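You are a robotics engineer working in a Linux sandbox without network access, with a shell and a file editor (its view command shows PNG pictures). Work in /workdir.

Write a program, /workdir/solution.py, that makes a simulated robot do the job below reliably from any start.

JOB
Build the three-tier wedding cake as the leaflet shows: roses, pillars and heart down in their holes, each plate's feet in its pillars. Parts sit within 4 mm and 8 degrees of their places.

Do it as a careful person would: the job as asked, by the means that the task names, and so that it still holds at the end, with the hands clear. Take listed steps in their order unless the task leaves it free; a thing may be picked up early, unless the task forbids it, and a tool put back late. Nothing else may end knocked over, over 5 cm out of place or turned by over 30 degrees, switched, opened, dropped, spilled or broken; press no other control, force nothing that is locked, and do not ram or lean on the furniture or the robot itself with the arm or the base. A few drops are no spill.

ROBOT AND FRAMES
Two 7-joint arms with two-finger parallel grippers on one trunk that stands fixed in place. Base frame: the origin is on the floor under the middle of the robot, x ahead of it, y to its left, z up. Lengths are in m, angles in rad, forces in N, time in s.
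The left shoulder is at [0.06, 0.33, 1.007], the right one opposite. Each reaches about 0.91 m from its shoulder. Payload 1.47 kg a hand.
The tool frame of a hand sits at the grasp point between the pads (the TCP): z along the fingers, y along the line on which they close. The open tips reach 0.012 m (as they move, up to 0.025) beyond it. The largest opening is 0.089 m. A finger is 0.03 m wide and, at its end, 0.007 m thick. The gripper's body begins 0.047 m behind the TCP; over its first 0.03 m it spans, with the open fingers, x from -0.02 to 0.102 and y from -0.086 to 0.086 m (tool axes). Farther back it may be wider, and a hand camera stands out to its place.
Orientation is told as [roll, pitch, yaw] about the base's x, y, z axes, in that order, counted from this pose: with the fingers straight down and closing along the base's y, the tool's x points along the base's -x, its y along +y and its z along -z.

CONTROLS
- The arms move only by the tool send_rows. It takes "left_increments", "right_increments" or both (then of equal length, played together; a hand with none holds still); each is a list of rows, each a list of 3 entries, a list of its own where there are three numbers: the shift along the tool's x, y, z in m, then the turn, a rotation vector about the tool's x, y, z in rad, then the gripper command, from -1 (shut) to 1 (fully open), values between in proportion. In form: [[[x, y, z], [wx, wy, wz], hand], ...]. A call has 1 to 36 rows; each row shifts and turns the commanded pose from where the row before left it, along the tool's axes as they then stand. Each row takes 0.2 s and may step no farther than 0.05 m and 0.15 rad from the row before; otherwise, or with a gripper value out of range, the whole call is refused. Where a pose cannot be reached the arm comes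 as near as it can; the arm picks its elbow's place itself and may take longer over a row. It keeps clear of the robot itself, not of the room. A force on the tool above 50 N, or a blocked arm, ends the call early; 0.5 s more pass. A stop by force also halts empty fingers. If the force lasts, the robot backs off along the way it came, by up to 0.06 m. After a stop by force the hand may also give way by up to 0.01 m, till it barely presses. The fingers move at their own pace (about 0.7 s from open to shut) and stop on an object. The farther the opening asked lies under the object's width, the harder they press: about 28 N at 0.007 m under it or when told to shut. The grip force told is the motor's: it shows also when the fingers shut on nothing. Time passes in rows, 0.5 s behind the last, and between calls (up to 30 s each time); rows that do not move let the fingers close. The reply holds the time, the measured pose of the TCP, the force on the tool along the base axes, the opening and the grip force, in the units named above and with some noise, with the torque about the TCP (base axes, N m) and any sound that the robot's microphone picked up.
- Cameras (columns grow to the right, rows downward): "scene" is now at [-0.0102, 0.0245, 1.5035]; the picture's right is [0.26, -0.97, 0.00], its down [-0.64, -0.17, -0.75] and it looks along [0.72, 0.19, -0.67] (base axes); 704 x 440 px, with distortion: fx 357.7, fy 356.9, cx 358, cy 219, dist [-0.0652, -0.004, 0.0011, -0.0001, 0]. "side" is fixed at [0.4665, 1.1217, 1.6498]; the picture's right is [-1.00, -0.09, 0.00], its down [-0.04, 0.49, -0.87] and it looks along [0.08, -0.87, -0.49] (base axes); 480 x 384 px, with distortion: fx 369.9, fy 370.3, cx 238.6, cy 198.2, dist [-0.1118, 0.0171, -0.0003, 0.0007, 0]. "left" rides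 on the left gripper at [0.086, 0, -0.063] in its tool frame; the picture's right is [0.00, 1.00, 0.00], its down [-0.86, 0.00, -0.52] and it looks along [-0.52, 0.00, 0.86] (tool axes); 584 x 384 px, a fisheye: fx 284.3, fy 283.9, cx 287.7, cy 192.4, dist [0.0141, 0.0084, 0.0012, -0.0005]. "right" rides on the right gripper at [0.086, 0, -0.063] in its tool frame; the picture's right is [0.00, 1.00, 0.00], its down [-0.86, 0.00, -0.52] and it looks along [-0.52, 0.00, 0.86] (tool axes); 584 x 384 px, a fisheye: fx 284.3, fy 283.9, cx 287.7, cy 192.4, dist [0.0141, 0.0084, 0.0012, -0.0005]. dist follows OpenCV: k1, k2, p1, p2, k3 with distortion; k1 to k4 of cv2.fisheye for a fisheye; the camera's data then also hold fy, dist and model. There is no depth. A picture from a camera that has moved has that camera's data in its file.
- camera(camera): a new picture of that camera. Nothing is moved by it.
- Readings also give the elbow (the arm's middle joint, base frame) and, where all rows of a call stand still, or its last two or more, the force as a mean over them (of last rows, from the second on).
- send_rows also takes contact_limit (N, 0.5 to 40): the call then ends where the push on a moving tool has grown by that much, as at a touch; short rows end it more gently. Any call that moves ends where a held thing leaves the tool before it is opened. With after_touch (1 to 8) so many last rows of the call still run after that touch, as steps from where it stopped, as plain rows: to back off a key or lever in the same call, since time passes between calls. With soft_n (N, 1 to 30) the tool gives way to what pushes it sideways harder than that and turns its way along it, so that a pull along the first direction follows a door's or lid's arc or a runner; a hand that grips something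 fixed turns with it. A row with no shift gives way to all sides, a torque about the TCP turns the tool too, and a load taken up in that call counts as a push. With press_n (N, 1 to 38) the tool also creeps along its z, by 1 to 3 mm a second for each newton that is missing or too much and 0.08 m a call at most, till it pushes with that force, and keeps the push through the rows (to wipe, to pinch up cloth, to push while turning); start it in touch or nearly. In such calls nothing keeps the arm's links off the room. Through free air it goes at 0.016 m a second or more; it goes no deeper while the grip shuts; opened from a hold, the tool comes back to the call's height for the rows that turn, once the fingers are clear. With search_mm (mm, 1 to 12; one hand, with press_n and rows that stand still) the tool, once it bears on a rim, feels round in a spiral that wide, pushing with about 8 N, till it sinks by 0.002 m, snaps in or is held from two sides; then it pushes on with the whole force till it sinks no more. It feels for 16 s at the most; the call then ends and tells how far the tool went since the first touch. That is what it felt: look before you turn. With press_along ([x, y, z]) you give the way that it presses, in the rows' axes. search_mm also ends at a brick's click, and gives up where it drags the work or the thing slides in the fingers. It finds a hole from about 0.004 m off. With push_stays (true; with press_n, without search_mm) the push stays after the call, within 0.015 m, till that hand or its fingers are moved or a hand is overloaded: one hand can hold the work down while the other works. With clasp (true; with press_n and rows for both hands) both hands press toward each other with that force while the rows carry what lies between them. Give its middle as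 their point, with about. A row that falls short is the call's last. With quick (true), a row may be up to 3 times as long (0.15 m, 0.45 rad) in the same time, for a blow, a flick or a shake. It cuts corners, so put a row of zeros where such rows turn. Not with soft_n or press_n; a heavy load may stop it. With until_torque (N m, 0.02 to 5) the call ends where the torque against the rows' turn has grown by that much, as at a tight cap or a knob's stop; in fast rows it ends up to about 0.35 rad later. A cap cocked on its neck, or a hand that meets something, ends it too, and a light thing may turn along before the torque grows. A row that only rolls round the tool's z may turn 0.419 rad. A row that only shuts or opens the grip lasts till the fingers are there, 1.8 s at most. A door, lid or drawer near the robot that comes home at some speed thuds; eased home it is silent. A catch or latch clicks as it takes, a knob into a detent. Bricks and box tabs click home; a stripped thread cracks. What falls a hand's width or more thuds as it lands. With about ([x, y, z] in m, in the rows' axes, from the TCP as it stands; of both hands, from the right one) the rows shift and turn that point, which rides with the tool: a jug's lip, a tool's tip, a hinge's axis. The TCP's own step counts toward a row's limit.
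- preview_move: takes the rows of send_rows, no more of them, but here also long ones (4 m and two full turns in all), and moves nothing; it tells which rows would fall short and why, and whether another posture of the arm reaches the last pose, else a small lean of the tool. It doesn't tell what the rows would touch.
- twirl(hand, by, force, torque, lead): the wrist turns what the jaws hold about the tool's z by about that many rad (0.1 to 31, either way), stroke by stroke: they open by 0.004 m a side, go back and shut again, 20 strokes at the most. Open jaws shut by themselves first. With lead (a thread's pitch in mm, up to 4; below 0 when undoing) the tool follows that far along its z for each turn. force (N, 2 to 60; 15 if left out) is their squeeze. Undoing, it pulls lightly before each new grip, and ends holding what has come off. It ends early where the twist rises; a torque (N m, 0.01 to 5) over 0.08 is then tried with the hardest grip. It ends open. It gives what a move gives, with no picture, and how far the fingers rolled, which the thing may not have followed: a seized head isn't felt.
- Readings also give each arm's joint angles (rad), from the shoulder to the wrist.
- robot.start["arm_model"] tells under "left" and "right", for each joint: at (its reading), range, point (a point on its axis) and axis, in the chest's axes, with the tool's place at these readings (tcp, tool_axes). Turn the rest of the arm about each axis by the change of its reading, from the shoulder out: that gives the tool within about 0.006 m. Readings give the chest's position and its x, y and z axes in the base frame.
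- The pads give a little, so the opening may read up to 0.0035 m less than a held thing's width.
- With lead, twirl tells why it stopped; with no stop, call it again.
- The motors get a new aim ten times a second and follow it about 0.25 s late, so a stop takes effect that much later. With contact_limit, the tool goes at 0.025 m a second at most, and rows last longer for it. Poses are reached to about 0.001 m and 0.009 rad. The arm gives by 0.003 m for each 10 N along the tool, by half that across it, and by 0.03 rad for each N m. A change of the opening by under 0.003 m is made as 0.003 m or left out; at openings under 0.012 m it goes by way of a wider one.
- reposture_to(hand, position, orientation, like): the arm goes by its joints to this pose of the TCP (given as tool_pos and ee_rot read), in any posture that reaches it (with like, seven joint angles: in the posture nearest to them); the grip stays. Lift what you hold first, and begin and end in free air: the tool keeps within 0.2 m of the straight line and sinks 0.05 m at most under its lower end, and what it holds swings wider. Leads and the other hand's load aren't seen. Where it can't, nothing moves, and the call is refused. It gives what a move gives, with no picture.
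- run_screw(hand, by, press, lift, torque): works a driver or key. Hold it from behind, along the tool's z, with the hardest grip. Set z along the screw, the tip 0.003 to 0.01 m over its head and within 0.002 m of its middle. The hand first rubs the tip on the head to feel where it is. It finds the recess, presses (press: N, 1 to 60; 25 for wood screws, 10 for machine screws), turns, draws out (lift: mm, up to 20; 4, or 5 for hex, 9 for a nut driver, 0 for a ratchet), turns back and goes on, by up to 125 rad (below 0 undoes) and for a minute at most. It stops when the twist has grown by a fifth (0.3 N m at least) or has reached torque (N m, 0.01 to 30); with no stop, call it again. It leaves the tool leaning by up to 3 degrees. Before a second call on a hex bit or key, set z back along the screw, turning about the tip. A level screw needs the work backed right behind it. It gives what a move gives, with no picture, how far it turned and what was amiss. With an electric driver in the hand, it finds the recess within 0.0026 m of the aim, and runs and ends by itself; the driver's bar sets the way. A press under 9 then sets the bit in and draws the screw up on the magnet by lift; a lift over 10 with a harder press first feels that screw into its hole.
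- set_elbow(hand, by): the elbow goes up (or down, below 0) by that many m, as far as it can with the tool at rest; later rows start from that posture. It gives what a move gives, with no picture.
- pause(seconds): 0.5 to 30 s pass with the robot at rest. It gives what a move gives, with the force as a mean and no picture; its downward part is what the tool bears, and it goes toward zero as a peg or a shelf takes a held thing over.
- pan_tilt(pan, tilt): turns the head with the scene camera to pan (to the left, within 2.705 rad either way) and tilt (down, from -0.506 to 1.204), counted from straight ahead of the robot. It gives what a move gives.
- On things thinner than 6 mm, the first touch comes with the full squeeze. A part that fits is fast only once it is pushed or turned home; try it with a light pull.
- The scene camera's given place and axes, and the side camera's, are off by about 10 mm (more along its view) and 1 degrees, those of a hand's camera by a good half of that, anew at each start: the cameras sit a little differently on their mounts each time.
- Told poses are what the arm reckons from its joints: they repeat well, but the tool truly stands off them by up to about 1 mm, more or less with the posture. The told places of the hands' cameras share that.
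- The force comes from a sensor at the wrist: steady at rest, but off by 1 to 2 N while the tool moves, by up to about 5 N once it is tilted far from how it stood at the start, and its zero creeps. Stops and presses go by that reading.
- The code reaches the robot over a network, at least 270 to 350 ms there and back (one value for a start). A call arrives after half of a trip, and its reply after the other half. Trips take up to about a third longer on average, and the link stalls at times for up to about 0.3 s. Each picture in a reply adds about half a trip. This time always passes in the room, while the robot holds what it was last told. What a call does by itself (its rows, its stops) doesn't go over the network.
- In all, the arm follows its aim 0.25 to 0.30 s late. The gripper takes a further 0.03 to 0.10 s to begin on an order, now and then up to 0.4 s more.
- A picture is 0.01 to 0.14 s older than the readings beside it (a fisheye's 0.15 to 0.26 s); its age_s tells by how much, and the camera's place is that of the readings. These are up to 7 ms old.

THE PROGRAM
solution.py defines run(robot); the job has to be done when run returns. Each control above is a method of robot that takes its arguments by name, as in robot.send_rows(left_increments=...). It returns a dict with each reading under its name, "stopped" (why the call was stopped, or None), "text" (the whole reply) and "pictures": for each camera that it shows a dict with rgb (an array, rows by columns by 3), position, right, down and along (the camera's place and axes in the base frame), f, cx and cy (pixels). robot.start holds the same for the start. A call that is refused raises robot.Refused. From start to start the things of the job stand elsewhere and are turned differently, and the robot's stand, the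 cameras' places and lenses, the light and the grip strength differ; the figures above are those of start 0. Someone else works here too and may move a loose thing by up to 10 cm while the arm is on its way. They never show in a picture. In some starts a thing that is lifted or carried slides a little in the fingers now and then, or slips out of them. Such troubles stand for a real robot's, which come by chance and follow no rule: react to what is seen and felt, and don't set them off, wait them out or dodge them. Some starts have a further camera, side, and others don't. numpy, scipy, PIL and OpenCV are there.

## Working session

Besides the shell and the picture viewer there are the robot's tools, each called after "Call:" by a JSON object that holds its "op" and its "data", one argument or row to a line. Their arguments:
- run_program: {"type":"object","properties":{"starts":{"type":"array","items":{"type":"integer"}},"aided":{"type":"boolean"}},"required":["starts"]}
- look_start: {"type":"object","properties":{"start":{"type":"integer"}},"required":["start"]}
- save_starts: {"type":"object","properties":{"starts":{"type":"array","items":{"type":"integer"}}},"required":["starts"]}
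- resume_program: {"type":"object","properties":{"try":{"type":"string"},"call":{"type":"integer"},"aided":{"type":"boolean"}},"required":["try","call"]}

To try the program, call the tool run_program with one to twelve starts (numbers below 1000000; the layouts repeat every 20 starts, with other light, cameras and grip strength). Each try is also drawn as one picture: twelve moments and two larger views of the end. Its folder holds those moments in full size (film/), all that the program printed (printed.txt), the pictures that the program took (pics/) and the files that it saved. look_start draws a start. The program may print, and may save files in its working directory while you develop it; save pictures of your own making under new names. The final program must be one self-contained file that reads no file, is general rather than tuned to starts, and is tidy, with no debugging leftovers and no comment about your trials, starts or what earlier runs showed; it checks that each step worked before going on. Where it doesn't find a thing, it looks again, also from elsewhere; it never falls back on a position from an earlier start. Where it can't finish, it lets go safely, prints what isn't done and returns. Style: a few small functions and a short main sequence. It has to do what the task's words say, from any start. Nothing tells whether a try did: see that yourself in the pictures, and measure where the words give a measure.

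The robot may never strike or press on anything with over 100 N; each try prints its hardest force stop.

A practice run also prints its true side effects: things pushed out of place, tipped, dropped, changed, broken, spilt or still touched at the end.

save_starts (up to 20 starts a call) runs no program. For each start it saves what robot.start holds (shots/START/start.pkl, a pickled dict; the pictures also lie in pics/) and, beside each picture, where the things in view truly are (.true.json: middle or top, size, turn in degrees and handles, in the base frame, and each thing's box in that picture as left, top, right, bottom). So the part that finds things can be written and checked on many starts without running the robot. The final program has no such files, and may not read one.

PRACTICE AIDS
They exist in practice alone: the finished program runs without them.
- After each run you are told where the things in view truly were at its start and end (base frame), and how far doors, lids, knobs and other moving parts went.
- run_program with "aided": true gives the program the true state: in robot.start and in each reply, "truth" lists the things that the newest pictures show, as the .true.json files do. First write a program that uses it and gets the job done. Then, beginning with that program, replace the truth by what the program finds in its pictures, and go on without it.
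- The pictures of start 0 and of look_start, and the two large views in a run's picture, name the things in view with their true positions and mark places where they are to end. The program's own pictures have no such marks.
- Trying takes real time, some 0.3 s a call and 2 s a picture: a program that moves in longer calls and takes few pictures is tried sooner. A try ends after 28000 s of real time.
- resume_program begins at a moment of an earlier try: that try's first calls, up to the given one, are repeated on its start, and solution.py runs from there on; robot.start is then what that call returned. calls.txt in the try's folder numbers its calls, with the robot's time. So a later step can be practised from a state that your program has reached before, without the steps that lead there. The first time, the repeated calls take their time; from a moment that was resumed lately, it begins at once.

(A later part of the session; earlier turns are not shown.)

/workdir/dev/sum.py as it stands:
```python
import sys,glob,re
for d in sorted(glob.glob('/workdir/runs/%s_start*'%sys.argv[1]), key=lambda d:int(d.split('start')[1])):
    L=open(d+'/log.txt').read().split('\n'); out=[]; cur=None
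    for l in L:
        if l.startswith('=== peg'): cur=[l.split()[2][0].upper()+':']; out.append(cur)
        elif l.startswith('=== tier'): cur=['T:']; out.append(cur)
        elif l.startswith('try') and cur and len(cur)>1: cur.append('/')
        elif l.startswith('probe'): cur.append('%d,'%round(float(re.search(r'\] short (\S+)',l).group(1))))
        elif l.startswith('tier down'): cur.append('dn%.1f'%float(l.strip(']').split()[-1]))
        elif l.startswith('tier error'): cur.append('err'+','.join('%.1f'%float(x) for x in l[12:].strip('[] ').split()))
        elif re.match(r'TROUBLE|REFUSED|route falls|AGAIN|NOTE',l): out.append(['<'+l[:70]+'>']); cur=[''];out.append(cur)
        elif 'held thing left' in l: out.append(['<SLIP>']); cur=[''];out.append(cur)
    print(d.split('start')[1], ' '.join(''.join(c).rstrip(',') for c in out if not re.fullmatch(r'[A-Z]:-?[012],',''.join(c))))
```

```bash
cd /workdir; python dev/sum.py 027; grep -n "TROUBLE" runs/027_start35/log.txt
```

```text
21 P:20,/7,1 T:dn-2.1err0.4,-0.5,-1.6 T:dn-1.3err-0.0,0.5,-0.0 H:16,0
28 P:16,0 T:dn-1.5err0.0,0.2,-0.5 T:dn7.2dn7.5dn7.4dn7.6dn0.4err-0.3,1.6,-0.0
30 P:3 T:dn-1.9err-0.6,0.4,-0.8 T:dn-1.4err-0.8,0.1,-0.0 H:16,16,/16,16,/16,16,/16,16,/16,16,/16,16,/16,16,/16,16,/16,16,/16,16,/16,16,/16,16,/15,2
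35 P:9,0 P:9,0 R:17,17,/14,-1 T:dn-1.1err-0.4,-0.1,-0.2 S: <REFUSED reposture>  <REFUSED reposture> 1 <TROUBLE the left arm did not arrive (out of reach)>  S: <REFUSED reposture>  <REFUSED reposture> 0 <TROUBLE the left arm did not arrive (out of reach)>  T:dn8.5dn8.4dn8.5dn8.5dn2.7dn1.5dn8.4 <TROUBLE the top tier's feet did not go into the pillars>  T:dn8.8dn8.4dn8.3dn8.5dn3.0dn2.2dn1.9 <TROUBLE the top tier's feet did not go into the pillars>  T: <SLIP>  <TROUBLE the right arm did not arrive (stopped in row 11 (right hand): >  <TROUBLE the top tier was not found> 
36 L:22,/0 L:18,0 T:dn-1.3err0.0,-0.0,-1.2 T:dn-0.8err-0.3,0.0,-0.0
37 P:15,0 P:19,/20,/20,/20,/20,/20,/0 T:dn-0.7err-0.3,-0.6,-0.3 Y:18,/-1 T:dn-0.0err-0.8,0.4,-0.0
38 R:18,/16,1 L:21,/0 L:18,0 T:dn-1.8err-1.2,-0.1,-1.9 T:dn0.3err0.2,-0.4,0.0
39 T:dn-1.7err0.2,-1.0,-1.2 Y:19,/0 T:dn-0.9err0.3,-0.6,0.0
40 P:6,0 T:dn-1.2err0.0,-0.2,-1.3 Y:19,/0 T:dn-1.3err-0.1,-0.6,0.0 H: <REFUSED reposture> -1
43 R:16,0 P:9,0 T:dn-1.1err-0.5,0.2,-1.0 T:dn-0.5err-0.2,-0.3,-0.0
44 P:5,0 R:17,0 L:18,0 T:dn-1.4err0.2,-0.2,-0.9 T:dn-1.5err-0.8,-0.1,-0.0
45 T:dn-1.4err0.0,-0.1,-1.7 T:dn-0.2err-0.3,-0.4,-0.0
493:TROUBLE the left arm did not arrive (out of reach)
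561:TROUBLE the left arm did not arrive (out of reach)
826:TROUBLE the top tier's feet did not go into the pillars
992:TROUBLE the top tier's feet did not go into the pillars
1057:TROUBLE the right arm did not arrive (stopped in row 11 (right hand): the held thing left the tool; the commanded pose is now the measured one)
1094:TROUBLE the top tier was not found
```

View /workdir/runs/027_start35/film.png

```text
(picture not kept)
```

```bash
cd /workdir; sed -n 440,565p runs/027_start35/log.txt | cut -c1-230
```

```text
=== peg yellow rose [ 0.6865 -0.381   0.7619] -> [0.7225 0.0236 0.9479]
plan right [57.     -4.6637 28.086 ] 0.4343 0.4343
right rows 2 at [ 0.7213 -0.0531  1.0035] err [-0.094  -0.1646  0.5239] q [ 0.38  0.42  0.01  1.92 -0.02 -0.19  0.01] F [-0.2 -0.1  0.6] gap 0.0376 t 497.3 G 0.1 
right reposture [ 0.6279 -0.3787  0.8463] err [-1.2197 -0.0962 -0.5789] q [-0.09  0.5  -0.01  2.47 -0.02 -0.82  0.01] dq 0.01 gap 0.0376 t 499.1 
right rows 2 at [ 0.689  -0.3839  0.8173] err [ 0.0789 -0.4178  0.4211] q [-0.09  0.69 -0.    2.22 -0.02 -0.75  0.01] F [-0.3 -0.3  0.4] gap 0.0376 t 500.3 G 0.1 
   picture 75 right
blob yellow rose 0.8447 [-1.7012  1.5364  0.    ]
right rows 4 at [ 0.6733 -0.38    0.7909] err [-0.5393 -0.077   0.0211] q [-0.08  0.75 -0.    2.24 -0.01 -0.84  0.01] F [-0.3 -0.1  0.5] gap 0.0376 t 502.4 G 0.0 
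right rows 1 at [ 0.6733 -0.3799  0.7913] err [-0.2697  0.0615  0.4105] q [-0.08  0.75 -0.    2.24 -0.01 -0.84  0.01] F [-0.3  0.1  0.7] gap 0.0264 t 503.9 G 27.9 
   picture 76 right
right rows 4 at [ 0.6728 -0.3796  0.8229] err [-0.7697  0.3615  0.0105] q [-0.08  0.64 -0.01  2.28 -0.01 -0.78  0.01] F [-0.2  0.   0.5] gap 0.0264 t 506.0 G 27.6 
right reposture [ 0.6457 -0.0177  1.0084] err [-0.3756 -0.4913 -0.8787] q [ 0.48  0.26 -0.    2.14 -0.05 -0.26  0.04] dq 0.05 gap 0.0264 t 508.5 
right rows 1 at [ 0.6465 -0.0179  1.0095] err [ 0.4244 -0.6913  0.2213] q [ 0.48  0.26 -0.    2.14 -0.05 -0.26  0.04] F [ 0.1 -0.3  0.1] gap 0.0264 t 510.4 G 28.0 
   picture 77 right
refresh 5 [ 0.2286  1.5939 -0.1464] -1.3204 [-0.1  0.2  0.  -0.3  0.1 -0.1 -0.1  0.1  0.1 -0. ]
right rows 6 at [0.7123 0.02   1.0026] err [-0.1645  0.6077  0.4676] q [ 0.48  0.49  0.    1.81 -0.04 -0.15  0.04] F [-0.2 -0.1  0.2] gap 0.0264 t 512.9 G 27.5 
try [ 0. -0.  0.]
right rows 18 at [0.7125 0.0195 0.9759] err [ 0.0355  0.1077 -0.2324] q [ 0.49  0.53 -0.    1.82 -0.04 -0.21  0.04] F [-0.2 -0.1  1. ] gap 0.0264 t 517.4 G 28.1 
probe yellow rose [0. 0. 0.] short -1.2324 [0.  0.  0.8]
right rows 1 at [0.7124 0.0195 0.9758] err [-0.0645  0.1077 -0.3324] q [ 0.49  0.53 -0.    1.82 -0.04 -0.21  0.04] F [-0.3  0.1  0.5] gap 0.0376 t 518.6 G 0.0 
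right rows 5 at [0.7264 0.0248 1.0014] err [ 0.3338  0.7266 -1.3326] q [ 0.47  0.53  0.02  1.74 -0.05 -0.13  0.04] F [-0.2  0.4  0.1] gap 0.0376 t 520.5 G 0.0 
   picture 78 right
blob yellow rose 0.7701 [-1.5041  1.8241 -0.    ]
CHECKPOINT yellow rose 520.5
=== peg short pillar [0.619  0.201  0.7619] -> [ 0.7992 -0.0041  0.9479]
plan left [ 57.     -13.0066  -0.3336] 0.0 0.4827
right rows 2 at [ 0.6727 -0.0041  1.002 ] err [-0.6266 -0.2366 -0.0663] q [ 0.48  0.36  0.    2.02 -0.05 -0.23  0.04] F [0.1 0.1 0.1] gap 0.0376 t 522.4 G 0.0 
right reposture [ 0.6    -0.4598  0.9685] err [-0.9157 -0.2151 -0.3789] q [-0.3   0.1  -0.02  2.57 -0.26 -0.59  0.14] dq 0.03 gap 0.0376 t 524.3 
right rows 2 at [ 0.6604 -0.4692  0.9381] err [ 0.3959  0.8037 -0.7789] q [-0.27  0.33 -0.02  2.35 -0.19 -0.59  0.11] F [ 0.  -0.3 -0.3] gap 0.0376 t 525.5 G 0.1 
left reposture [0.6239 0.2011 0.8461] err [0.7198 1.3957 0.2181] q [ 0.22  0.51  0.01  2.44 -0.   -0.8  -0.  ] dq 0.01 gap 0.0139 t 528.0 
left rows 1 at [0.6227 0.1998 0.8461] err [-0.4802  0.0957  0.2181] q [ 0.22  0.5   0.01  2.44  0.   -0.8  -0.  ] F [ 0.  -0.3  0.4] gap 0.0139 t 529.8 G 0.0 
left rows 1 at [0.6228 0.2    0.8462] err [-0.1401  0.2479  0.2091] q [ 0.22  0.5   0.01  2.44  0.   -0.8  -0.  ] F [ 0.2 -0.6  0.3] gap 0.0347 t 531.1 G 0.0 
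   picture 79 left
socket 0.8163 [ 0.2 -0.2  0. ]
left rows 6 at [0.6089 0.2028 0.7981] err [ 0.4178 -0.4757  0.2181] q [ 0.22  0.66  0.01  2.44  0.   -0.95 -0.  ] F [-0.2 -0.2  0.5] gap 0.0347 t 533.6 G 0.1 
left rows 1 at [0.6085 0.2029 0.7979] err [-0.1911 -0.1378 -0.0909] q [ 0.22  0.66  0.01  2.44  0.   -0.95 -0.01] F [-0.3  0.1  0.7] gap 0.0221 t 535.1 G 27.7 
   picture 80 left
left rows 4 at [0.6081 0.2033 0.8314] err [-0.5911  0.2622 -0.5909] q [ 0.22  0.54  0.01  2.48  0.   -0.87 -0.  ] F [-0.2 -0.1  0.4] gap 0.0221 t 537.1 G 28.0 
left rows 4 at [0.55   0.2167 0.9316] err [ 0.0384 -0.0877 -0.0955] q [ 0.21  0.04  0.02  2.75 -0.   -0.64  0.  ] F [ 0.  -0.5  0.7] gap 0.0221 t 539.4 G 28.1 
REFUSED reposture
left rows 29 at [ 0.714  -0.0043  1.0328] err [ 0.734  -0.682  -0.1014] q [ 0.49  0.99  0.67  0.73  1.68 -1.02 -1.94] F [-0.4 -0.4  0.8] gap 0.0211 t 546.6 G 28.0 
left rows 1 at [ 0.7143 -0.0041  1.0328] err [ 1.034  -0.482  -0.1014] q [ 0.5   1.    0.68  0.7   1.7  -1.03 -1.96] F [-0.1 -0.1  0.2] gap 0.0211 t 547.7 G 28.4 
   picture 81 left
refresh 3 [-0.6729  0.9604 -0.4574] -1.7371 [-0.2 -0.2 -0.2  0.5  0.5 -0.2]
left rows 7 at [ 0.7217 -0.003   1.0305] err [-65.8537   0.13    20.0561] q [ 0.56  1.12  0.73  0.44  1.69 -1.05 -2.12] F [-0.1 -0.1 -0.2] gap 0.0211 t 549.5 G 28.1 
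REFUSED reposture
left rows 30 at [0.6086 0.2049 0.8332] err [0.0127 1.6486 1.2986] q [-0.36  0.65  0.68  2.47  0.26 -0.89 -0.51] F [-0.1 -0.4  0.4] gap 0.0211 t 557.1 G 27.8 
left rows 1 at [0.6088 0.204  0.8322] err [0.2127 0.7486 0.2986] q [-0.35  0.66  0.68  2.46  0.26 -0.92 -0.51] F [ 0.1 -0.5  0.6] gap 0.0211 t 558.2 G 28.1 
left rows 3 at [0.6087 0.2026 0.8253] err [ 0.1127 -0.6514  0.3986] q [-0.36  0.7   0.7   2.45  0.27 -0.93 -0.54] F [-0.2 -0.4  0.8] gap 0.0211 t 559.6 G 28.4 
try [ 0. -0.  0.]
left rows 19 at [0.6089 0.2033 0.7987] err [0.3127 0.0486 1.7986] q [-0.35  0.79  0.66  2.42  0.21 -0.98 -0.54] F [0.1 0.  1.3] gap 0.0211 t 564.2 G 27.3 
probe short pillar [0. 0. 0.] short 0.7986 [0.3 0.4 0.5]
left rows 1 at [0.6089 0.2033 0.7975] err [0.3127 0.0486 0.5986] q [-0.35  0.8   0.66  2.42  0.2  -0.99 -0.54] F [ 0.  -0.1  0.6] gap 0.0353 t 565.5 G 0.0 
TROUBLE the left arm did not arrive (out of reach)
   picture 82 left
   picture 83 right
left rows 1 at [0.6089 0.2033 0.7976] err [0.3127 0.0486 0.6986] q [-0.35  0.8   0.66  2.42  0.2  -0.99 -0.54] F [ 0.1 -0.2  0.8] gap 0.0452 t 568.2 G 0.1 
left rows 5 at [0.5759 0.2119 0.82  ] err [-0.0026  0.7912  1.4198] q [-0.4   0.68  0.7   2.57  0.2  -1.01 -0.49] F [-0.2  0.2  0.7] gap 0.0452 t 570.1 G 0.1 
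left rows 1 at [0.576  0.2113 0.8494] err [ 0.0987 -0.2044  0.1099] q [-0.44  0.56  0.74  2.6   0.24 -0.93 -0.45] F [-0.1 -0.2  0.6] gap 0.0452 t 571.4 G 0.2 
left reposture [0.6599 0.4693 0.9384] err [-0.1    -0.7    -0.4819] q [-0.33  0.33  0.05  2.35 -0.16 -0.59  0.06] dq 0.01 gap 0.0452 t 574.0 
left rows 1 at [0.66   0.4701 0.939 ] err [0.     0.1    0.1181] q [-0.33  0.32  0.05  2.35 -0.16 -0.59  0.07] F [-0.4  0.1  0. ] gap 0.0452 t 575.9 G 0.0 
right rows 1 at [ 0.66   -0.4701  0.9387] err [-0.2021 -0.4981  0.2105] q [-0.27  0.33 -0.02  2.35 -0.19 -0.59  0.11] F [-0.6  0.5  0.4] gap 0.0475 t 577.2 G 0.1 
left rows 1 at [0.66   0.4701 0.939 ] err [0.     0.05   0.0591] q [-0.33  0.32  0.05  2.35 -0.16 -0.59  0.07] F [-0.3  0.1  0.4] gap 0.0 t 578.6 G 22.8 
right rows 1 at [ 0.66   -0.4701  0.9387] err [-0.2021 -0.4981  0.2105] q [-0.27  0.33 -0.02  2.35 -0.19 -0.59  0.11] F [-0.5  0.4  0.3] gap 0.0 t 580.3 G 23.0 
left reposture [0.5736 0.4436 0.9899] err [-0.5912 -0.0412 -0.1   ] q [-0.43 -0.01 -0.1   2.51 -1.02 -0.51  0.66] dq 0.07 gap 0.0 t 582.4 
left rows 1 at [0.574  0.4435 0.9898] err [-0.1912 -0.1412 -0.2   ] q [-0.43 -0.01 -0.1   2.51 -1.03 -0.51  0.66] F [-0.1  0.2  0.6] gap 0.0 t 583.4 G 22.1 
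   picture 84 left
left reposture [0.5538 0.3142 0.9894] err [-0.3912  0.5588 -0.6   ] q [-0.03 -0.2   0.12  2.76  0.15 -0.42 -0.07] dq 0.02 gap 0.0 t 586.4 
left rows 1 at [0.5541 0.3139 0.9897] err [-0.0912  0.2588 -0.3   ] q [-0.03 -0.2   0.12  2.76  0.15 -0.42 -0.07] F [0.  0.1 0.3] gap 0.0 t 587.4 G 23.0 
   picture 85 left
left reposture [0.5443 0.1735 0.9899] err [ 0.1088 -0.1412 -0.1   ] q [ 0.27 -0.11  0.27  2.65  0.72 -0.45 -0.43] dq 0.01 gap 0.0 t 589.6 
left rows 1 at [0.5443 0.1734 0.9899] err [ 0.1088 -0.2412 -0.1   ] q [ 0.27 -0.11  0.27  2.65  0.72 -0.46 -0.43] F [0.1 0.1 0.5] gap 0.0 t 590.6 G 22.5 
   picture 86 left
left reposture [0.66   0.4704 0.9383] err [ 0.      0.4    -0.5819] q [-0.33  0.32  0.06  2.35 -0.15 -0.58  0.05] dq 0.02 gap 0.0 t 593.2 
left rows 1 at [0.66   0.4699 0.9385] err [ 0.     -0.1    -0.3819] q [-0.33  0.32  0.06  2.35 -0.14 -0.58  0.05] F [ 0.2 -0.2  0.6] gap 0.0 t 594.2 G 22.8 
right reposture [ 0.5734 -0.3964  0.9901] err [-0.7953 -0.0375  0.1029] q [-0.2  -0.08 -0.15  2.63 -0.67 -0.46  0.42] dq 0.07 gap 0.0 t 595.8 
right rows 1 at [ 0.5737 -0.3966  0.9897] err [-0.4953 -0.2375 -0.2971] q [-0.2  -0.08 -0.15  2.62 -0.69 -0.45  0.43] F [-0.5  0.2  0.2] gap 0.0 t 596.9 G 22.8 
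   picture 87 right
right reposture [ 0.5544 -0.2658  0.9903] err [0.2047 0.5625 0.3029] q [ 0.02 -0.16  0.31  2.7   0.62 -0.44 -0.34] dq 0.02 gap 0.0 t 599.9 
right rows 1 at [ 0.5546 -0.2661  0.9902] err [0.4047 0.2625 0.2029] q [ 0.02 -0.16  0.31  2.7   0.62 -0.44 -0.34] F [-0.7  0.1  0.2] gap 0.0 t 601.0 G 23.3 
   picture 88 right
right reposture [ 0.5441 -0.1274  0.9899] err [-0.0953 -1.0375 -0.0971] q [ 0.41 -0.01  0.3   2.51  1.03 -0.52 -0.65] dq 0.13 gap 0.0 t 603.8 
right rows 1 at [ 0.544  -0.126   0.9898] err [-0.1953  0.3625 -0.1971] q [ 0.41 -0.01  0.3   2.51  1.04 -0.52 -0.65] F [-0.6  0.2  0.1] gap 0.0 t 605.7 G 22.4 
   picture 89 right
right reposture [ 0.6602 -0.4704  0.939 ] err [ 0.1959 -0.3963  0.1211] q [-0.33  0.33  0.05  2.35 -0.14 -0.59  0.05] dq 0.02 gap 0.0 t 608.6 
right rows 1 at [ 0.6602 -0.4703  0.939 ] err [ 0.1959 -0.2963  0.1211] q [-0.33  0.33  0.05  2.35 -0.14 -0.59  0.05] F [-0.4  0.3  0.1] gap 0.0 t 609.6 G 22.8 
tiers [0.7748 0.0225 0.8219] [0.7744 0.0221 0.9479] [ 0.8283 -0.2395  0.8199]
search heart 0.9616 [ 0.6895 -0.141   0.8024]
search short pillar 0.8665 [0.619  0.201  0.8079]
search short pillar 0.7989 [0.6205 0.2625 0.8079]
search short pillar 0.7783 [0.622  0.324  0.8079]
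search short pillar 0.7227 [0.6235 0.387  0.8079]
CHECKPOINT pink rose 609.6
CHECKPOINT long pillar 609.6
CHECKPOINT yellow rose 609.6
=== peg short pillar [0.619  0.201  0.7619] -> [ 0.7992 -0.0041  0.9479]
plan left [ 57.     -13.0066  -0.3336] 0.0 0.4827
left reposture [0.6229 0.2003 0.8468] err [-0.2802  0.5957  0.9181] q [ 0.22  0.5   0.    2.44 -0.   -0.79  0.  ] dq 0.01 gap 0.0 t 615.7 
left rows 1 at [0.6227 0.2001 0.8455] err [-0.4802  0.3957 -0.3819] q [ 0.22  0.5   0.    2.44 -0.   -0.8   0.  ] F [0.1 0.3 0.9] gap 0.0 t 617.5 G 23.0 
left rows 1 at [0.6228 0.2001 0.8455] err [-0.1401  0.1979 -0.1909] q [ 0.22  0.5   0.    2.44 -0.   -0.8   0.  ] F [0.3 0.2 0.9] gap 0.0347 t 619.0 G 0.0 
   picture 90 left
socket 0.7731 [ 0.2 -0.2  0. ]
left rows 6 at [0.6082 0.2033 0.798 ] err [-0.2822  0.0243  0.1181] q [ 0.22  0.66  0.    2.44  0.   -0.95 -0.  ] F [ 0.1 -0.3  0.9] gap 0.0347 t 621.5 G 0.0 
left rows 1 at [0.6082 0.2032 0.7979] err [-0.1411 -0.0878 -0.0409] q [ 0.22  0.66  0.    2.44  0.   -0.95 -0.  ] F [ 0.  -0.1  1. ] gap 0.0208 t 623.0 G 27.8 
   picture 91 left
left rows 4 at [0.6085 0.203  0.8316] err [ 0.1589 -0.2878 -0.3409] q [ 0.22  0.54  0.    2.48  0.   -0.87 -0.  ] F [ 0.  -0.3  0.4] gap 0.0208 t 625.0 G 27.9 
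left rows 4 at [0.5494 0.2168 0.9317] err [-0.5519  0.1872 -0.0705] q [ 0.22  0.04  0.01  2.75  0.   -0.65 -0.  ] F [-0.4 -0.2  0.4] gap 0.0208 t 627.4 G 28.1 
REFUSED reposture
left rows 29 at [ 0.7133 -0.0034  1.0336] err [0.2859 0.2165 0.6644] q [ 0.49  0.99  0.68  0.74  1.7  -1.02 -1.94] F [0.2 0.1 0.3] gap 0.0208 t 634.7 G 28.1 
left rows 1 at [ 0.713  -0.0038  1.0336] err [-0.0141 -0.1835  0.6644] q [ 0.49  0.99  0.68  0.74  1.7  -1.02 -1.94] F [ 0.3 -0.3  0.4] gap 0.0208 t 635.7 G 28.0 
   picture 92 left
refresh 3 [-0.5044  1.0647 -0.4388] -1.6702 [-0.1 -0.2 -0.2  0.5  0.5 -0.2]
left rows 7 at [ 0.7213 -0.0025  1.0317] err [-66.2011   0.4954  21.2032] q [ 0.56  1.12  0.73  0.44  1.7  -1.05 -2.12] F [ 0.  -0.7  0.3] gap 0.0208 t 637.5 G 27.6 
REFUSED reposture
left rows 30 at [0.6083 0.2037 0.8307] err [-0.0419  0.3919 -1.2356] q [-0.35  0.66  0.68  2.46  0.27 -0.91 -0.5 ] F [ 0.2 -0.2  0.7] gap 0.0208 t 645.2 G 27.8 
left rows 1 at [0.6078 0.2035 0.8318] err [-0.5419  0.1919 -0.1356] q [-0.36  0.66  0.68  2.47  0.24 -0.92 -0.49] F [-0.1 -0.1  0.6] gap 0.0208 t 646.3 G 27.4 
left rows 3 at [0.6082 0.2034 0.8255] err [-0.1419  0.0919  0.5644] q [-0.36  0.69  0.69  2.46  0.26 -0.92 -0.53] F [0.1 0.  0.7] gap 0.0208 t 647.7 G 28.4 
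try [ 0. -0.  0.]
left rows 19 at [0.6088 0.2035 0.798 ] err [0.4581 0.1919 1.0644] q [-0.33  0.79  0.65  2.42  0.22 -0.98 -0.53] F [ 0.3 -0.2  1.3] gap 0.0208 t 652.7 G 27.6 stopped in row 19 (left hand): the force on the tool changed by as much a
probe short pillar [0. 0. 0.] short 0.0644 [ 0.2 -0.2  0.6]
left rows 1 at [0.6088 0.2035 0.7979] err [ 0.4607  0.1902 -0.0992] q [-0.33  0.79  0.65  2.42  0.22 -0.98 -0.53] F [ 0.  -0.1  0.6] gap 0.0347 t 654.0 G 0.0 
TROUBLE the left arm did not arrive (out of reach)
   picture 93 left
   picture 94 right
left rows 1 at [0.6088 0.2035 0.798 ] err [0.4607 0.1902 0.0008] q [-0.33  0.79  0.65  2.42  0.22 -0.98 -0.53] F [ 0.1 -0.1  0.6] gap 0.0449 t 656.8 G 0.0 
left rows 5 at [0.5758 0.211  0.8198] err [0.1685 0.2182 0.0207] q [-0.38  0.68  0.69  2.57  0.22 -1.01 -0.48] F [ 0.1 -0.3  0.9] gap 0.0449 t 658.7 G 0.0 
```

```bash
cd /workdir; ls runs/027_start35 | grep -v '^v[0-9]'; grep -n -i "refus" runs/027_start35/calls.txt | head; grep -n "reposture" runs/027_start35/calls.txt | sed -n 1,3p; awk '$2>535 && $2<550' runs/027_start35/calls.txt | cut -c1-400; sed -n 565,700p runs/027_start35/log.txt | grep -v "picture" | cut -c1-200 | sed -n 30,130p
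```

```text
calls.txt
film
film.png
log.txt
pics
printed.txt
solution.py
state_long_pillar.pkl
state_middle_tier.pkl
state_pink_rose.pkl
state_short_pillar.pkl
state_yellow_rose.pkl
5:5 15.7 s reposture_to
6:6 18.0 s reposture_to
9:9 21.8 s reposture_to
335 535.1 s send_rows
336 535.4 s camera
337 537.1 s send_rows
338 539.4 s send_rows
339 546.6 s send_rows
340 547.7 s send_rows
341 548.0 s camera
342 549.5 s send_rows
CHECKPOINT pink rose 696.1
CHECKPOINT long pillar 696.1
CHECKPOINT yellow rose 696.1
=== peg short pillar [0.619  0.201  0.7619] -> [ 0.7992 -0.0041  0.9479]
plan left [ 57.     -13.0066  -0.3336] 0.0 0.4827
left reposture [0.623  0.1993 0.8458] err [-0.1802 -0.4043 -0.0819] q [ 0.22  0.5   0.01  2.44  0.02 -0.8  -0.01] dq 0.01 gap 0.0 t 700.6 
left rows 1 at [0.6231 0.1997 0.846 ] err [-0.0802 -0.0043  0.1181] q [ 0.22  0.5   0.01  2.44  0.01 -0.8  -0.01] F [ 0.1 -0.1  0.6] gap 0.0 t 701.7 G 22.3 
left rows 1 at [0.623  0.1992 0.846 ] err [-0.1401 -0.5021  0.0591] q [ 0.22  0.5   0.01  2.44  0.   -0.8  -0.01] F [-0.2 -0.1  0.5] gap 0.0347 t 703.1 G 0.1 
socket 0.7566 [0.4 0.2 0. ]
left rows 6 at [0.6091 0.2035 0.798 ] err [ 0.4178 -0.1757  0.1181] q [ 0.22  0.66  0.01  2.44  0.   -0.94 -0.01] F [ 0.  -0.1  0.9] gap 0.0347 t 705.6 G 0.0 
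left rows 1 at [0.6089 0.2036 0.798 ] err [0.0089 0.0122 0.0591] q [ 0.22  0.66  0.01  2.44  0.   -0.94 -0.01] F [ 0.  -0.1  1. ] gap 0.0208 t 706.9 G 28.6 
left rows 4 at [0.6086 0.2038 0.831 ] err [-0.2911  0.2122 -0.9409] q [ 0.21  0.53  0.01  2.48  0.   -0.87 -0.01] F [ 0.3 -0.3  0.3] gap 0.0208 t 709.0 G 27.6 
left rows 4 at [0.5505 0.2176 0.9312] err [ 0.212   0.3889 -0.2705] q [ 0.21  0.04  0.02  2.75 -0.   -0.64  0.  ] F [0.5 0.1 0.3] gap 0.0208 t 711.3 G 28.1 
left reposture [ 0.6529 -0.0036  1.0383] err [-0.422  -0.331   0.3199] q [ 1.69  0.7  -1.28  1.93  0.18  0.14  0.62] dq 0.01 gap 0.0208 t 714.3 
left rows 2 at [ 0.7129 -0.0036  1.0382] err [-0.421   0.0183  0.2199] q [ 1.4   0.73 -1.08  1.71  0.19  0.17  0.56] F [-0.3 -0.3  0.4] gap 0.0208 t 715.5 G 28.0 
refresh 3 [-0.4071  1.3727 -0.3597] -1.7516 [-0.2 -0.2 -0.1  0.3  0.5 -0.2]
left rows 7 at [ 0.7879 -0.003   1.0103] err [ 0.032  -0.2757 -0.3204] q [ 1.07  0.9  -0.87  1.38  0.23  0.22  0.53] F [-0.4  0.   0.7] gap 0.0208 t 718.2 G 28.1 
try [ 0. -0.  0.]
left rows 19 at [ 0.7881 -0.0024  0.9832] err [0.232  0.3243 0.5796] q [ 1.07  0.93 -0.86  1.4   0.24  0.17  0.55] F [-0.2 -0.1  0.7] gap 0.0208 t 722.9 G 27.6 
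probe short pillar [0. 0. 0.] short -0.4204 [ 0.2 -0.1  0. ]
left rows 1 at [ 0.7881 -0.0024  0.9834] err [0.232  0.3243 0.7796] q [ 1.07  0.93 -0.86  1.4   0.24  0.17  0.55] F [-0.2  0.2  0.9] gap 0.0347 t 724.2 G 0.0 
left rows 7 at [ 0.804  -0.0027  1.0314] err [ 0.9325  0.4344 -0.1222] q [ 1.    0.91 -0.84  1.26  0.22  0.3   0.52] F [-0.3 -0.4  0.8] gap 0.0347 t 726.4 G 0.2 
socket 0.5716 [-0.6  0.4  0. ]
=== peg short pillar [0.6205 0.2625 0.7619] -> [0.8006 0.0468 0.9479]
plan left [ 57.     -12.8782 -20.937 ] 0.1047 0.2306
left reposture [0.6242 0.2618 0.9458] err [-0.4831  0.5863 -0.0819] q [-0.03  0.17  0.03  2.5  -0.36 -0.54  0.18] dq 0.01 gap 0.0347 t 729.9 
left rows 3 at [0.625  0.2616 0.8458] err [ 0.3169  0.3863 -0.0819] q [ 0.03  0.5   0.    2.46 -0.22 -0.82  0.04] F [-0.2 -0.2  0.9] gap 0.0347 t 731.4 G 0.0 
socket 0.8124 [0.2 0.2 0. ]
left rows 6 at [0.6096 0.2648 0.7979] err [-0.3767 -0.3517  0.0181] q [ 0.04  0.65 -0.    2.46 -0.2  -0.97  0.01] F [-0.4 -0.5  0.9] gap 0.0347 t 733.9 G 0.0 
left rows 1 at [0.6093 0.2648 0.7976] err [-0.4883 -0.1758 -0.2909] q [ 0.04  0.65 -0.    2.46 -0.2  -0.97  0.01] F [-0.2 -0.8  0.8] gap 0.0221 t 735.1 G 27.9 
left rows 4 at [0.609  0.2649 0.8322] err [-0.7883 -0.0758  0.3091] q [ 0.03  0.52  0.    2.5  -0.21 -0.89  0.03] F [ 0.1 -0.4  0.4] gap 0.0221 t 737.2 G 28.0 
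left rows 2 at [0.551  0.2787 0.8619] err [ 0.1221  0.5015 -0.1455] q [-0.    0.33 -0.02  2.73 -0.26 -0.92  0.03] F [-0.1 -0.5  0.4] gap 0.0221 t 738.7 G 27.6 
left reposture [0.6638 0.0992 1.0329] err [0.0056 0.0753 0.2745] q [ 0.37  0.16  0.    2.18  0.02 -0.2  -0.02] dq 0.02 gap 0.0221 t 740.5 
left rows 2 at [0.7201 0.0779 1.0324] err [ 0.2672  0.2158 -0.2255] q [ 0.37  0.34 -0.    1.94  0.01 -0.13 -0.01] F [0.2 0.  0.5] gap 0.0221 t 741.8 G 28.2 
refresh 2 [-0.3873  1.8995 -0.2886] -1.7423 [-0.5 -0.1  0.5  0.1]
left rows 7 at [0.7892 0.053  1.0107] err [-0.3316  0.2572  0.3631] q [ 0.36  0.6   0.    1.6   0.01 -0.05 -0.01] F [-0.2 -0.4  0.7] gap 0.0221 t 744.5 G 27.8 
try [ 0. -0.  0.]
left rows 19 at [0.7898 0.0524 0.9828] err [ 0.2684 -0.3428  0.4631] q [ 0.36  0.64  0.    1.61  0.01 -0.11 -0.01] F [ 0.2 -0.8  0.8] gap 0.0221 t 749.1 G 28.0 
probe short pillar [0. 0. 0.] short -0.5369 [ 0.4 -0.4  0.1]
left rows 1 at [0.7899 0.0524 0.9829] err [ 0.3684 -0.3428  0.5631] q [ 0.36  0.64  0.    1.61  0.01 -0.11 -0.01] F [ 0.3 -0.8  0.6] gap 0.0347 t 750.8 G 0.1 
left rows 7 at [0.8044 0.047  1.0327] err [0.1617 0.2284 1.1067] q [ 0.36  0.63  0.    1.48  0.01  0.03 -0.01] F [ 0.  -0.2  1.2] gap 0.0347 t 753.0 G 0.1 
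socket 0.6958 [0.6 0.2 0. ]
=== peg short pillar [0.622  0.324  0.7619] -> [ 0.7483 -0.0026  0.9479]
plan left [ 57.      -0.622  -37.8051] 0.0 0.2094
left rows 2 at [0.7485 0.0682 1.0325] err [ 0.2236 -0.115   0.3533] q [ 0.36  0.43  0.    1.8   0.01 -0.09 -0.01] F [ 0.3 -0.3  0.7] gap 0.0347 t 755.0 G 0.1 
left reposture [0.566  0.3249 0.8763] err [-0.3644  0.6177  0.4181] q [ 0.01  0.28  0.    2.72  0.   -0.84 -0.  ] dq 0.0 gap 0.0347 t 757.1 
left rows 2 at [0.6262 0.3238 0.8455] err [-0.1608  0.169  -0.3819] q [ 0.01  0.49  0.    2.48  0.   -0.83 -0.  ] F [-0.1 -0.5  0.5] gap 0.0347 t 759.2 G 0.1 
socket 0.807 [-0.2  0.8  0. ]
left rows 6 at [0.6108 0.3244 0.7984] err [-0.0006 -0.5194  0.5181] q [ 0.01  0.64  0.    2.48  0.   -0.98 -0.  ] F [ 0.1 -0.3  0.8] gap 0.0347 t 762.5 G 0.1 
left rows 1 at [0.6107 0.3244 0.7983] err [-0.1003 -0.2597  0.1591] q [ 0.01  0.64  0.    2.48  0.   -0.98 -0.  ] F [ 0.2 -0.3  0.3] gap 0.0224 t 763.8 G 27.6 
left rows 4 at [0.6109 0.3247 0.8318] err [ 0.0997  0.0403 -0.3409] q [ 0.01  0.52  0.    2.52  0.   -0.89 -0.  ] F [0.  0.1 0.6] gap 0.0224 t 765.9 G 28.2 
left rows 2 at [0.5502 0.3254 0.862 ] err [-0.6534  0.098   0.0295] q [ 0.01  0.32  0.    2.76  0.   -0.93 -0.  ] F [ 0.1 -0.1  1.2] gap 0.0224 t 767.3 G 28.1 
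left reposture [0.633  0.087  1.0332] err [ 0.1588  0.0992 -0.1024] q [-0.93  0.36  1.3   2.24 -0.32 -0.14 -0.13] dq 0.05 gap 0.0224 t 769.8 
left rows 2 at [0.6807 0.0503 1.0332] err [ 0.4528  0.1779 -0.1024] q [-0.48  0.43  0.92  2.02 -0.28 -0.09 -0.15] F [ 0.5 -0.4  1.3] gap 0.0224 t 771.1 G 28.3 
refresh 2 [ 0.4769  1.4863 -0.1313] -1.6066 [-0.2  0.1  0.3 -0.1]
left rows 7 at [0.7396 0.0056 1.0114] err [-0.4021 -0.0135  0.229 ] q [-0.11  0.61  0.62  1.71 -0.29 -0.04 -0.13] F [ 1.  -0.6  0.6] gap 0.0224 t 773.8 G 27.8 
try [ 0. -0.  0.]
left rows 19 at [0.7396 0.0053 0.9842] err [-0.4021 -0.3135  1.029 ] q [-0.08  0.65  0.57  1.72 -0.3  -0.1  -0.13] F [ 0.2 -0.3  1. ] gap 0.0224 t 778.5 G 27.7 
probe short pillar [0. 0. 0.] short 0.029 [-0.8  0.3  0.4]
left rows 1 at [0.7396 0.0054 0.9844] err [-0.4021 -0.2135  1.229 ] q [-0.08  0.65  0.57  1.72 -0.3  -0.1  -0.13] F [ 0.2 -0.3  1.1] gap 0.0343 t 779.7 G 0.1 
left rows 7 at [ 0.7522 -0.0039  1.0323] err [0.1852 0.2134 0.5494] q [-0.08  0.63  0.61  1.61 -0.28  0.04 -0.13] F [0.  0.1 1.2] gap 0.0343 t 782.0 G 0.0 
socket 0.6579 [ 1.  -0.2  0. ]
=== peg short pillar [0.6235 0.384  0.7619] -> [0.7497 0.0482 0.9479]
plan left [57.      5.4648 -4.2301] 0.0 0.6394
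left rows 2 at [0.7044 0.0323 1.0315] err [-0.2752 -0.4382 -0.5253] q [-0.31  0.48  0.78  1.89 -0.26 -0.06 -0.15] F [ 0.2 -0.3  1.1] gap 0.0343 t 784.4 G 0.1 
left reposture [0.6366 0.2068 0.9713] err [ 0.1883  1.2402 -0.1536] q [ 0.05  0.15  0.08  2.43 -0.29 -0.44  0.17] dq 0.02 gap 0.0343 t 786.2 
left reposture [0.5685 0.3779 0.9105] err [ 0.3519 -0.4814 -0.3819] q [-0.01  0.14 -0.09  2.72 -0.02 -0.72  0.02] dq 0.09 gap 0.0343 t 788.4 
left rows 3 at [0.6282 0.3835 0.8457] err [ 0.3246 -0.5955 -0.1819] q [-0.09  0.5  -0.01  2.47 -0.01 -0.82  0.  ] F [ 0.1 -0.6  0.4] gap 0.0343 t 790.6 G 0.0 
socket 0.8536 [-0.6  3.   0. ]
left rows 6 at [0.6114 0.3859 0.7985] err [-0.55   -0.0524  0.6181] q [-0.09  0.65 -0.01  2.47 -0.   -0.96  0.01] F [ 0.  -0.1  0.6] gap 0.0343 t 793.1 G 0.1 
left rows 1 at [0.6112 0.386  0.7984] err [-0.475   0.0738  0.2091] q [-0.09  0.65 -0.01  2.47 -0.   -0.96  0.01] F [ 0.2 -0.4  1.1] gap 0.0224 t 794.8 G 27.4 
left rows 4 at [0.6116 0.3859 0.8322] err [-0.075  -0.0262  0.0091] q [-0.09  0.52 -0.01  2.51 -0.   -0.88  0.01] F [ 0.4 -0.4  0.5] gap 0.0224 t 797.0 G 28.0 
left rows 1 at [0.6107 0.3861 0.8617] err [-0.9375  0.1869 -0.4955] q [-0.09  0.41 -0.01  2.54 -0.   -0.8   0.01] F [ 0.2 -0.4  0.6] gap 0.0224 t 798.3 G 27.6 
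left reposture [0.6628 0.0544 1.0372] err [-0.3636 -0.2452 -1.1784] q [ 1.61  0.54 -1.22  2.06  0.3  -0.02  0.31] dq 0.07 gap 0.0224 t 802.0 
left rows 1 at [0.6627 0.0544 1.0381] err [-0.4636 -0.2452 -0.2784] q [ 1.61  0.54 -1.22  2.05  0.3  -0.01  0.31] F [-0.2 -0.2  0.6] gap 0.0224 t 803.9 G 28.4 
refresh 1 [-0.9662  1.2937 -0.0048] -1.6554 [ 0. -0.]
left rows 7 at [0.7372 0.0503 1.0116] err [ 0.2063 -0.1073  0.2264] q [ 1.18  0.66 -0.87  1.78  0.32 -0.    0.28] F [-0.3 -0.2  1. ] gap 0.0224 t 806.6 G 27.8 
try [ 0. -0.  0.]
left rows 19 at [0.7371 0.0506 0.9837] err [0.1063 0.1927 0.3264] q [ 1.15  0.69 -0.83  1.8   0.33 -0.06  0.28] F [ 0.1 -0.5  1. ] gap 0.0224 t 811.2 G 27.9 
probe short pillar [0. 0. 0.] short -0.6736 [ 0.4 -0.3  0. ]
left rows 1 at [0.7371 0.0503 0.9841] err [ 0.1063 -0.1073  0.7264] q [ 1.15  0.69 -0.82  1.8   0.32 -0.06  0.28] F [ 0.  -0.4  0.5] gap 0.0353 t 812.5 G 0.1 
left rows 7 at [0.7532 0.0485 1.0325] err [ 0.1009 -0.3935  0.6229] q [ 1.13  0.66 -0.86  1.69  0.3   0.06  0.27] F [ 0.4 -0.2  1.2] gap 0.0353 t 814.8 G 0.1 
socket 0.6317 [0.2 0.4 0. ]
CHECKPOINT short pillar 814.8
=== tier top tier
```

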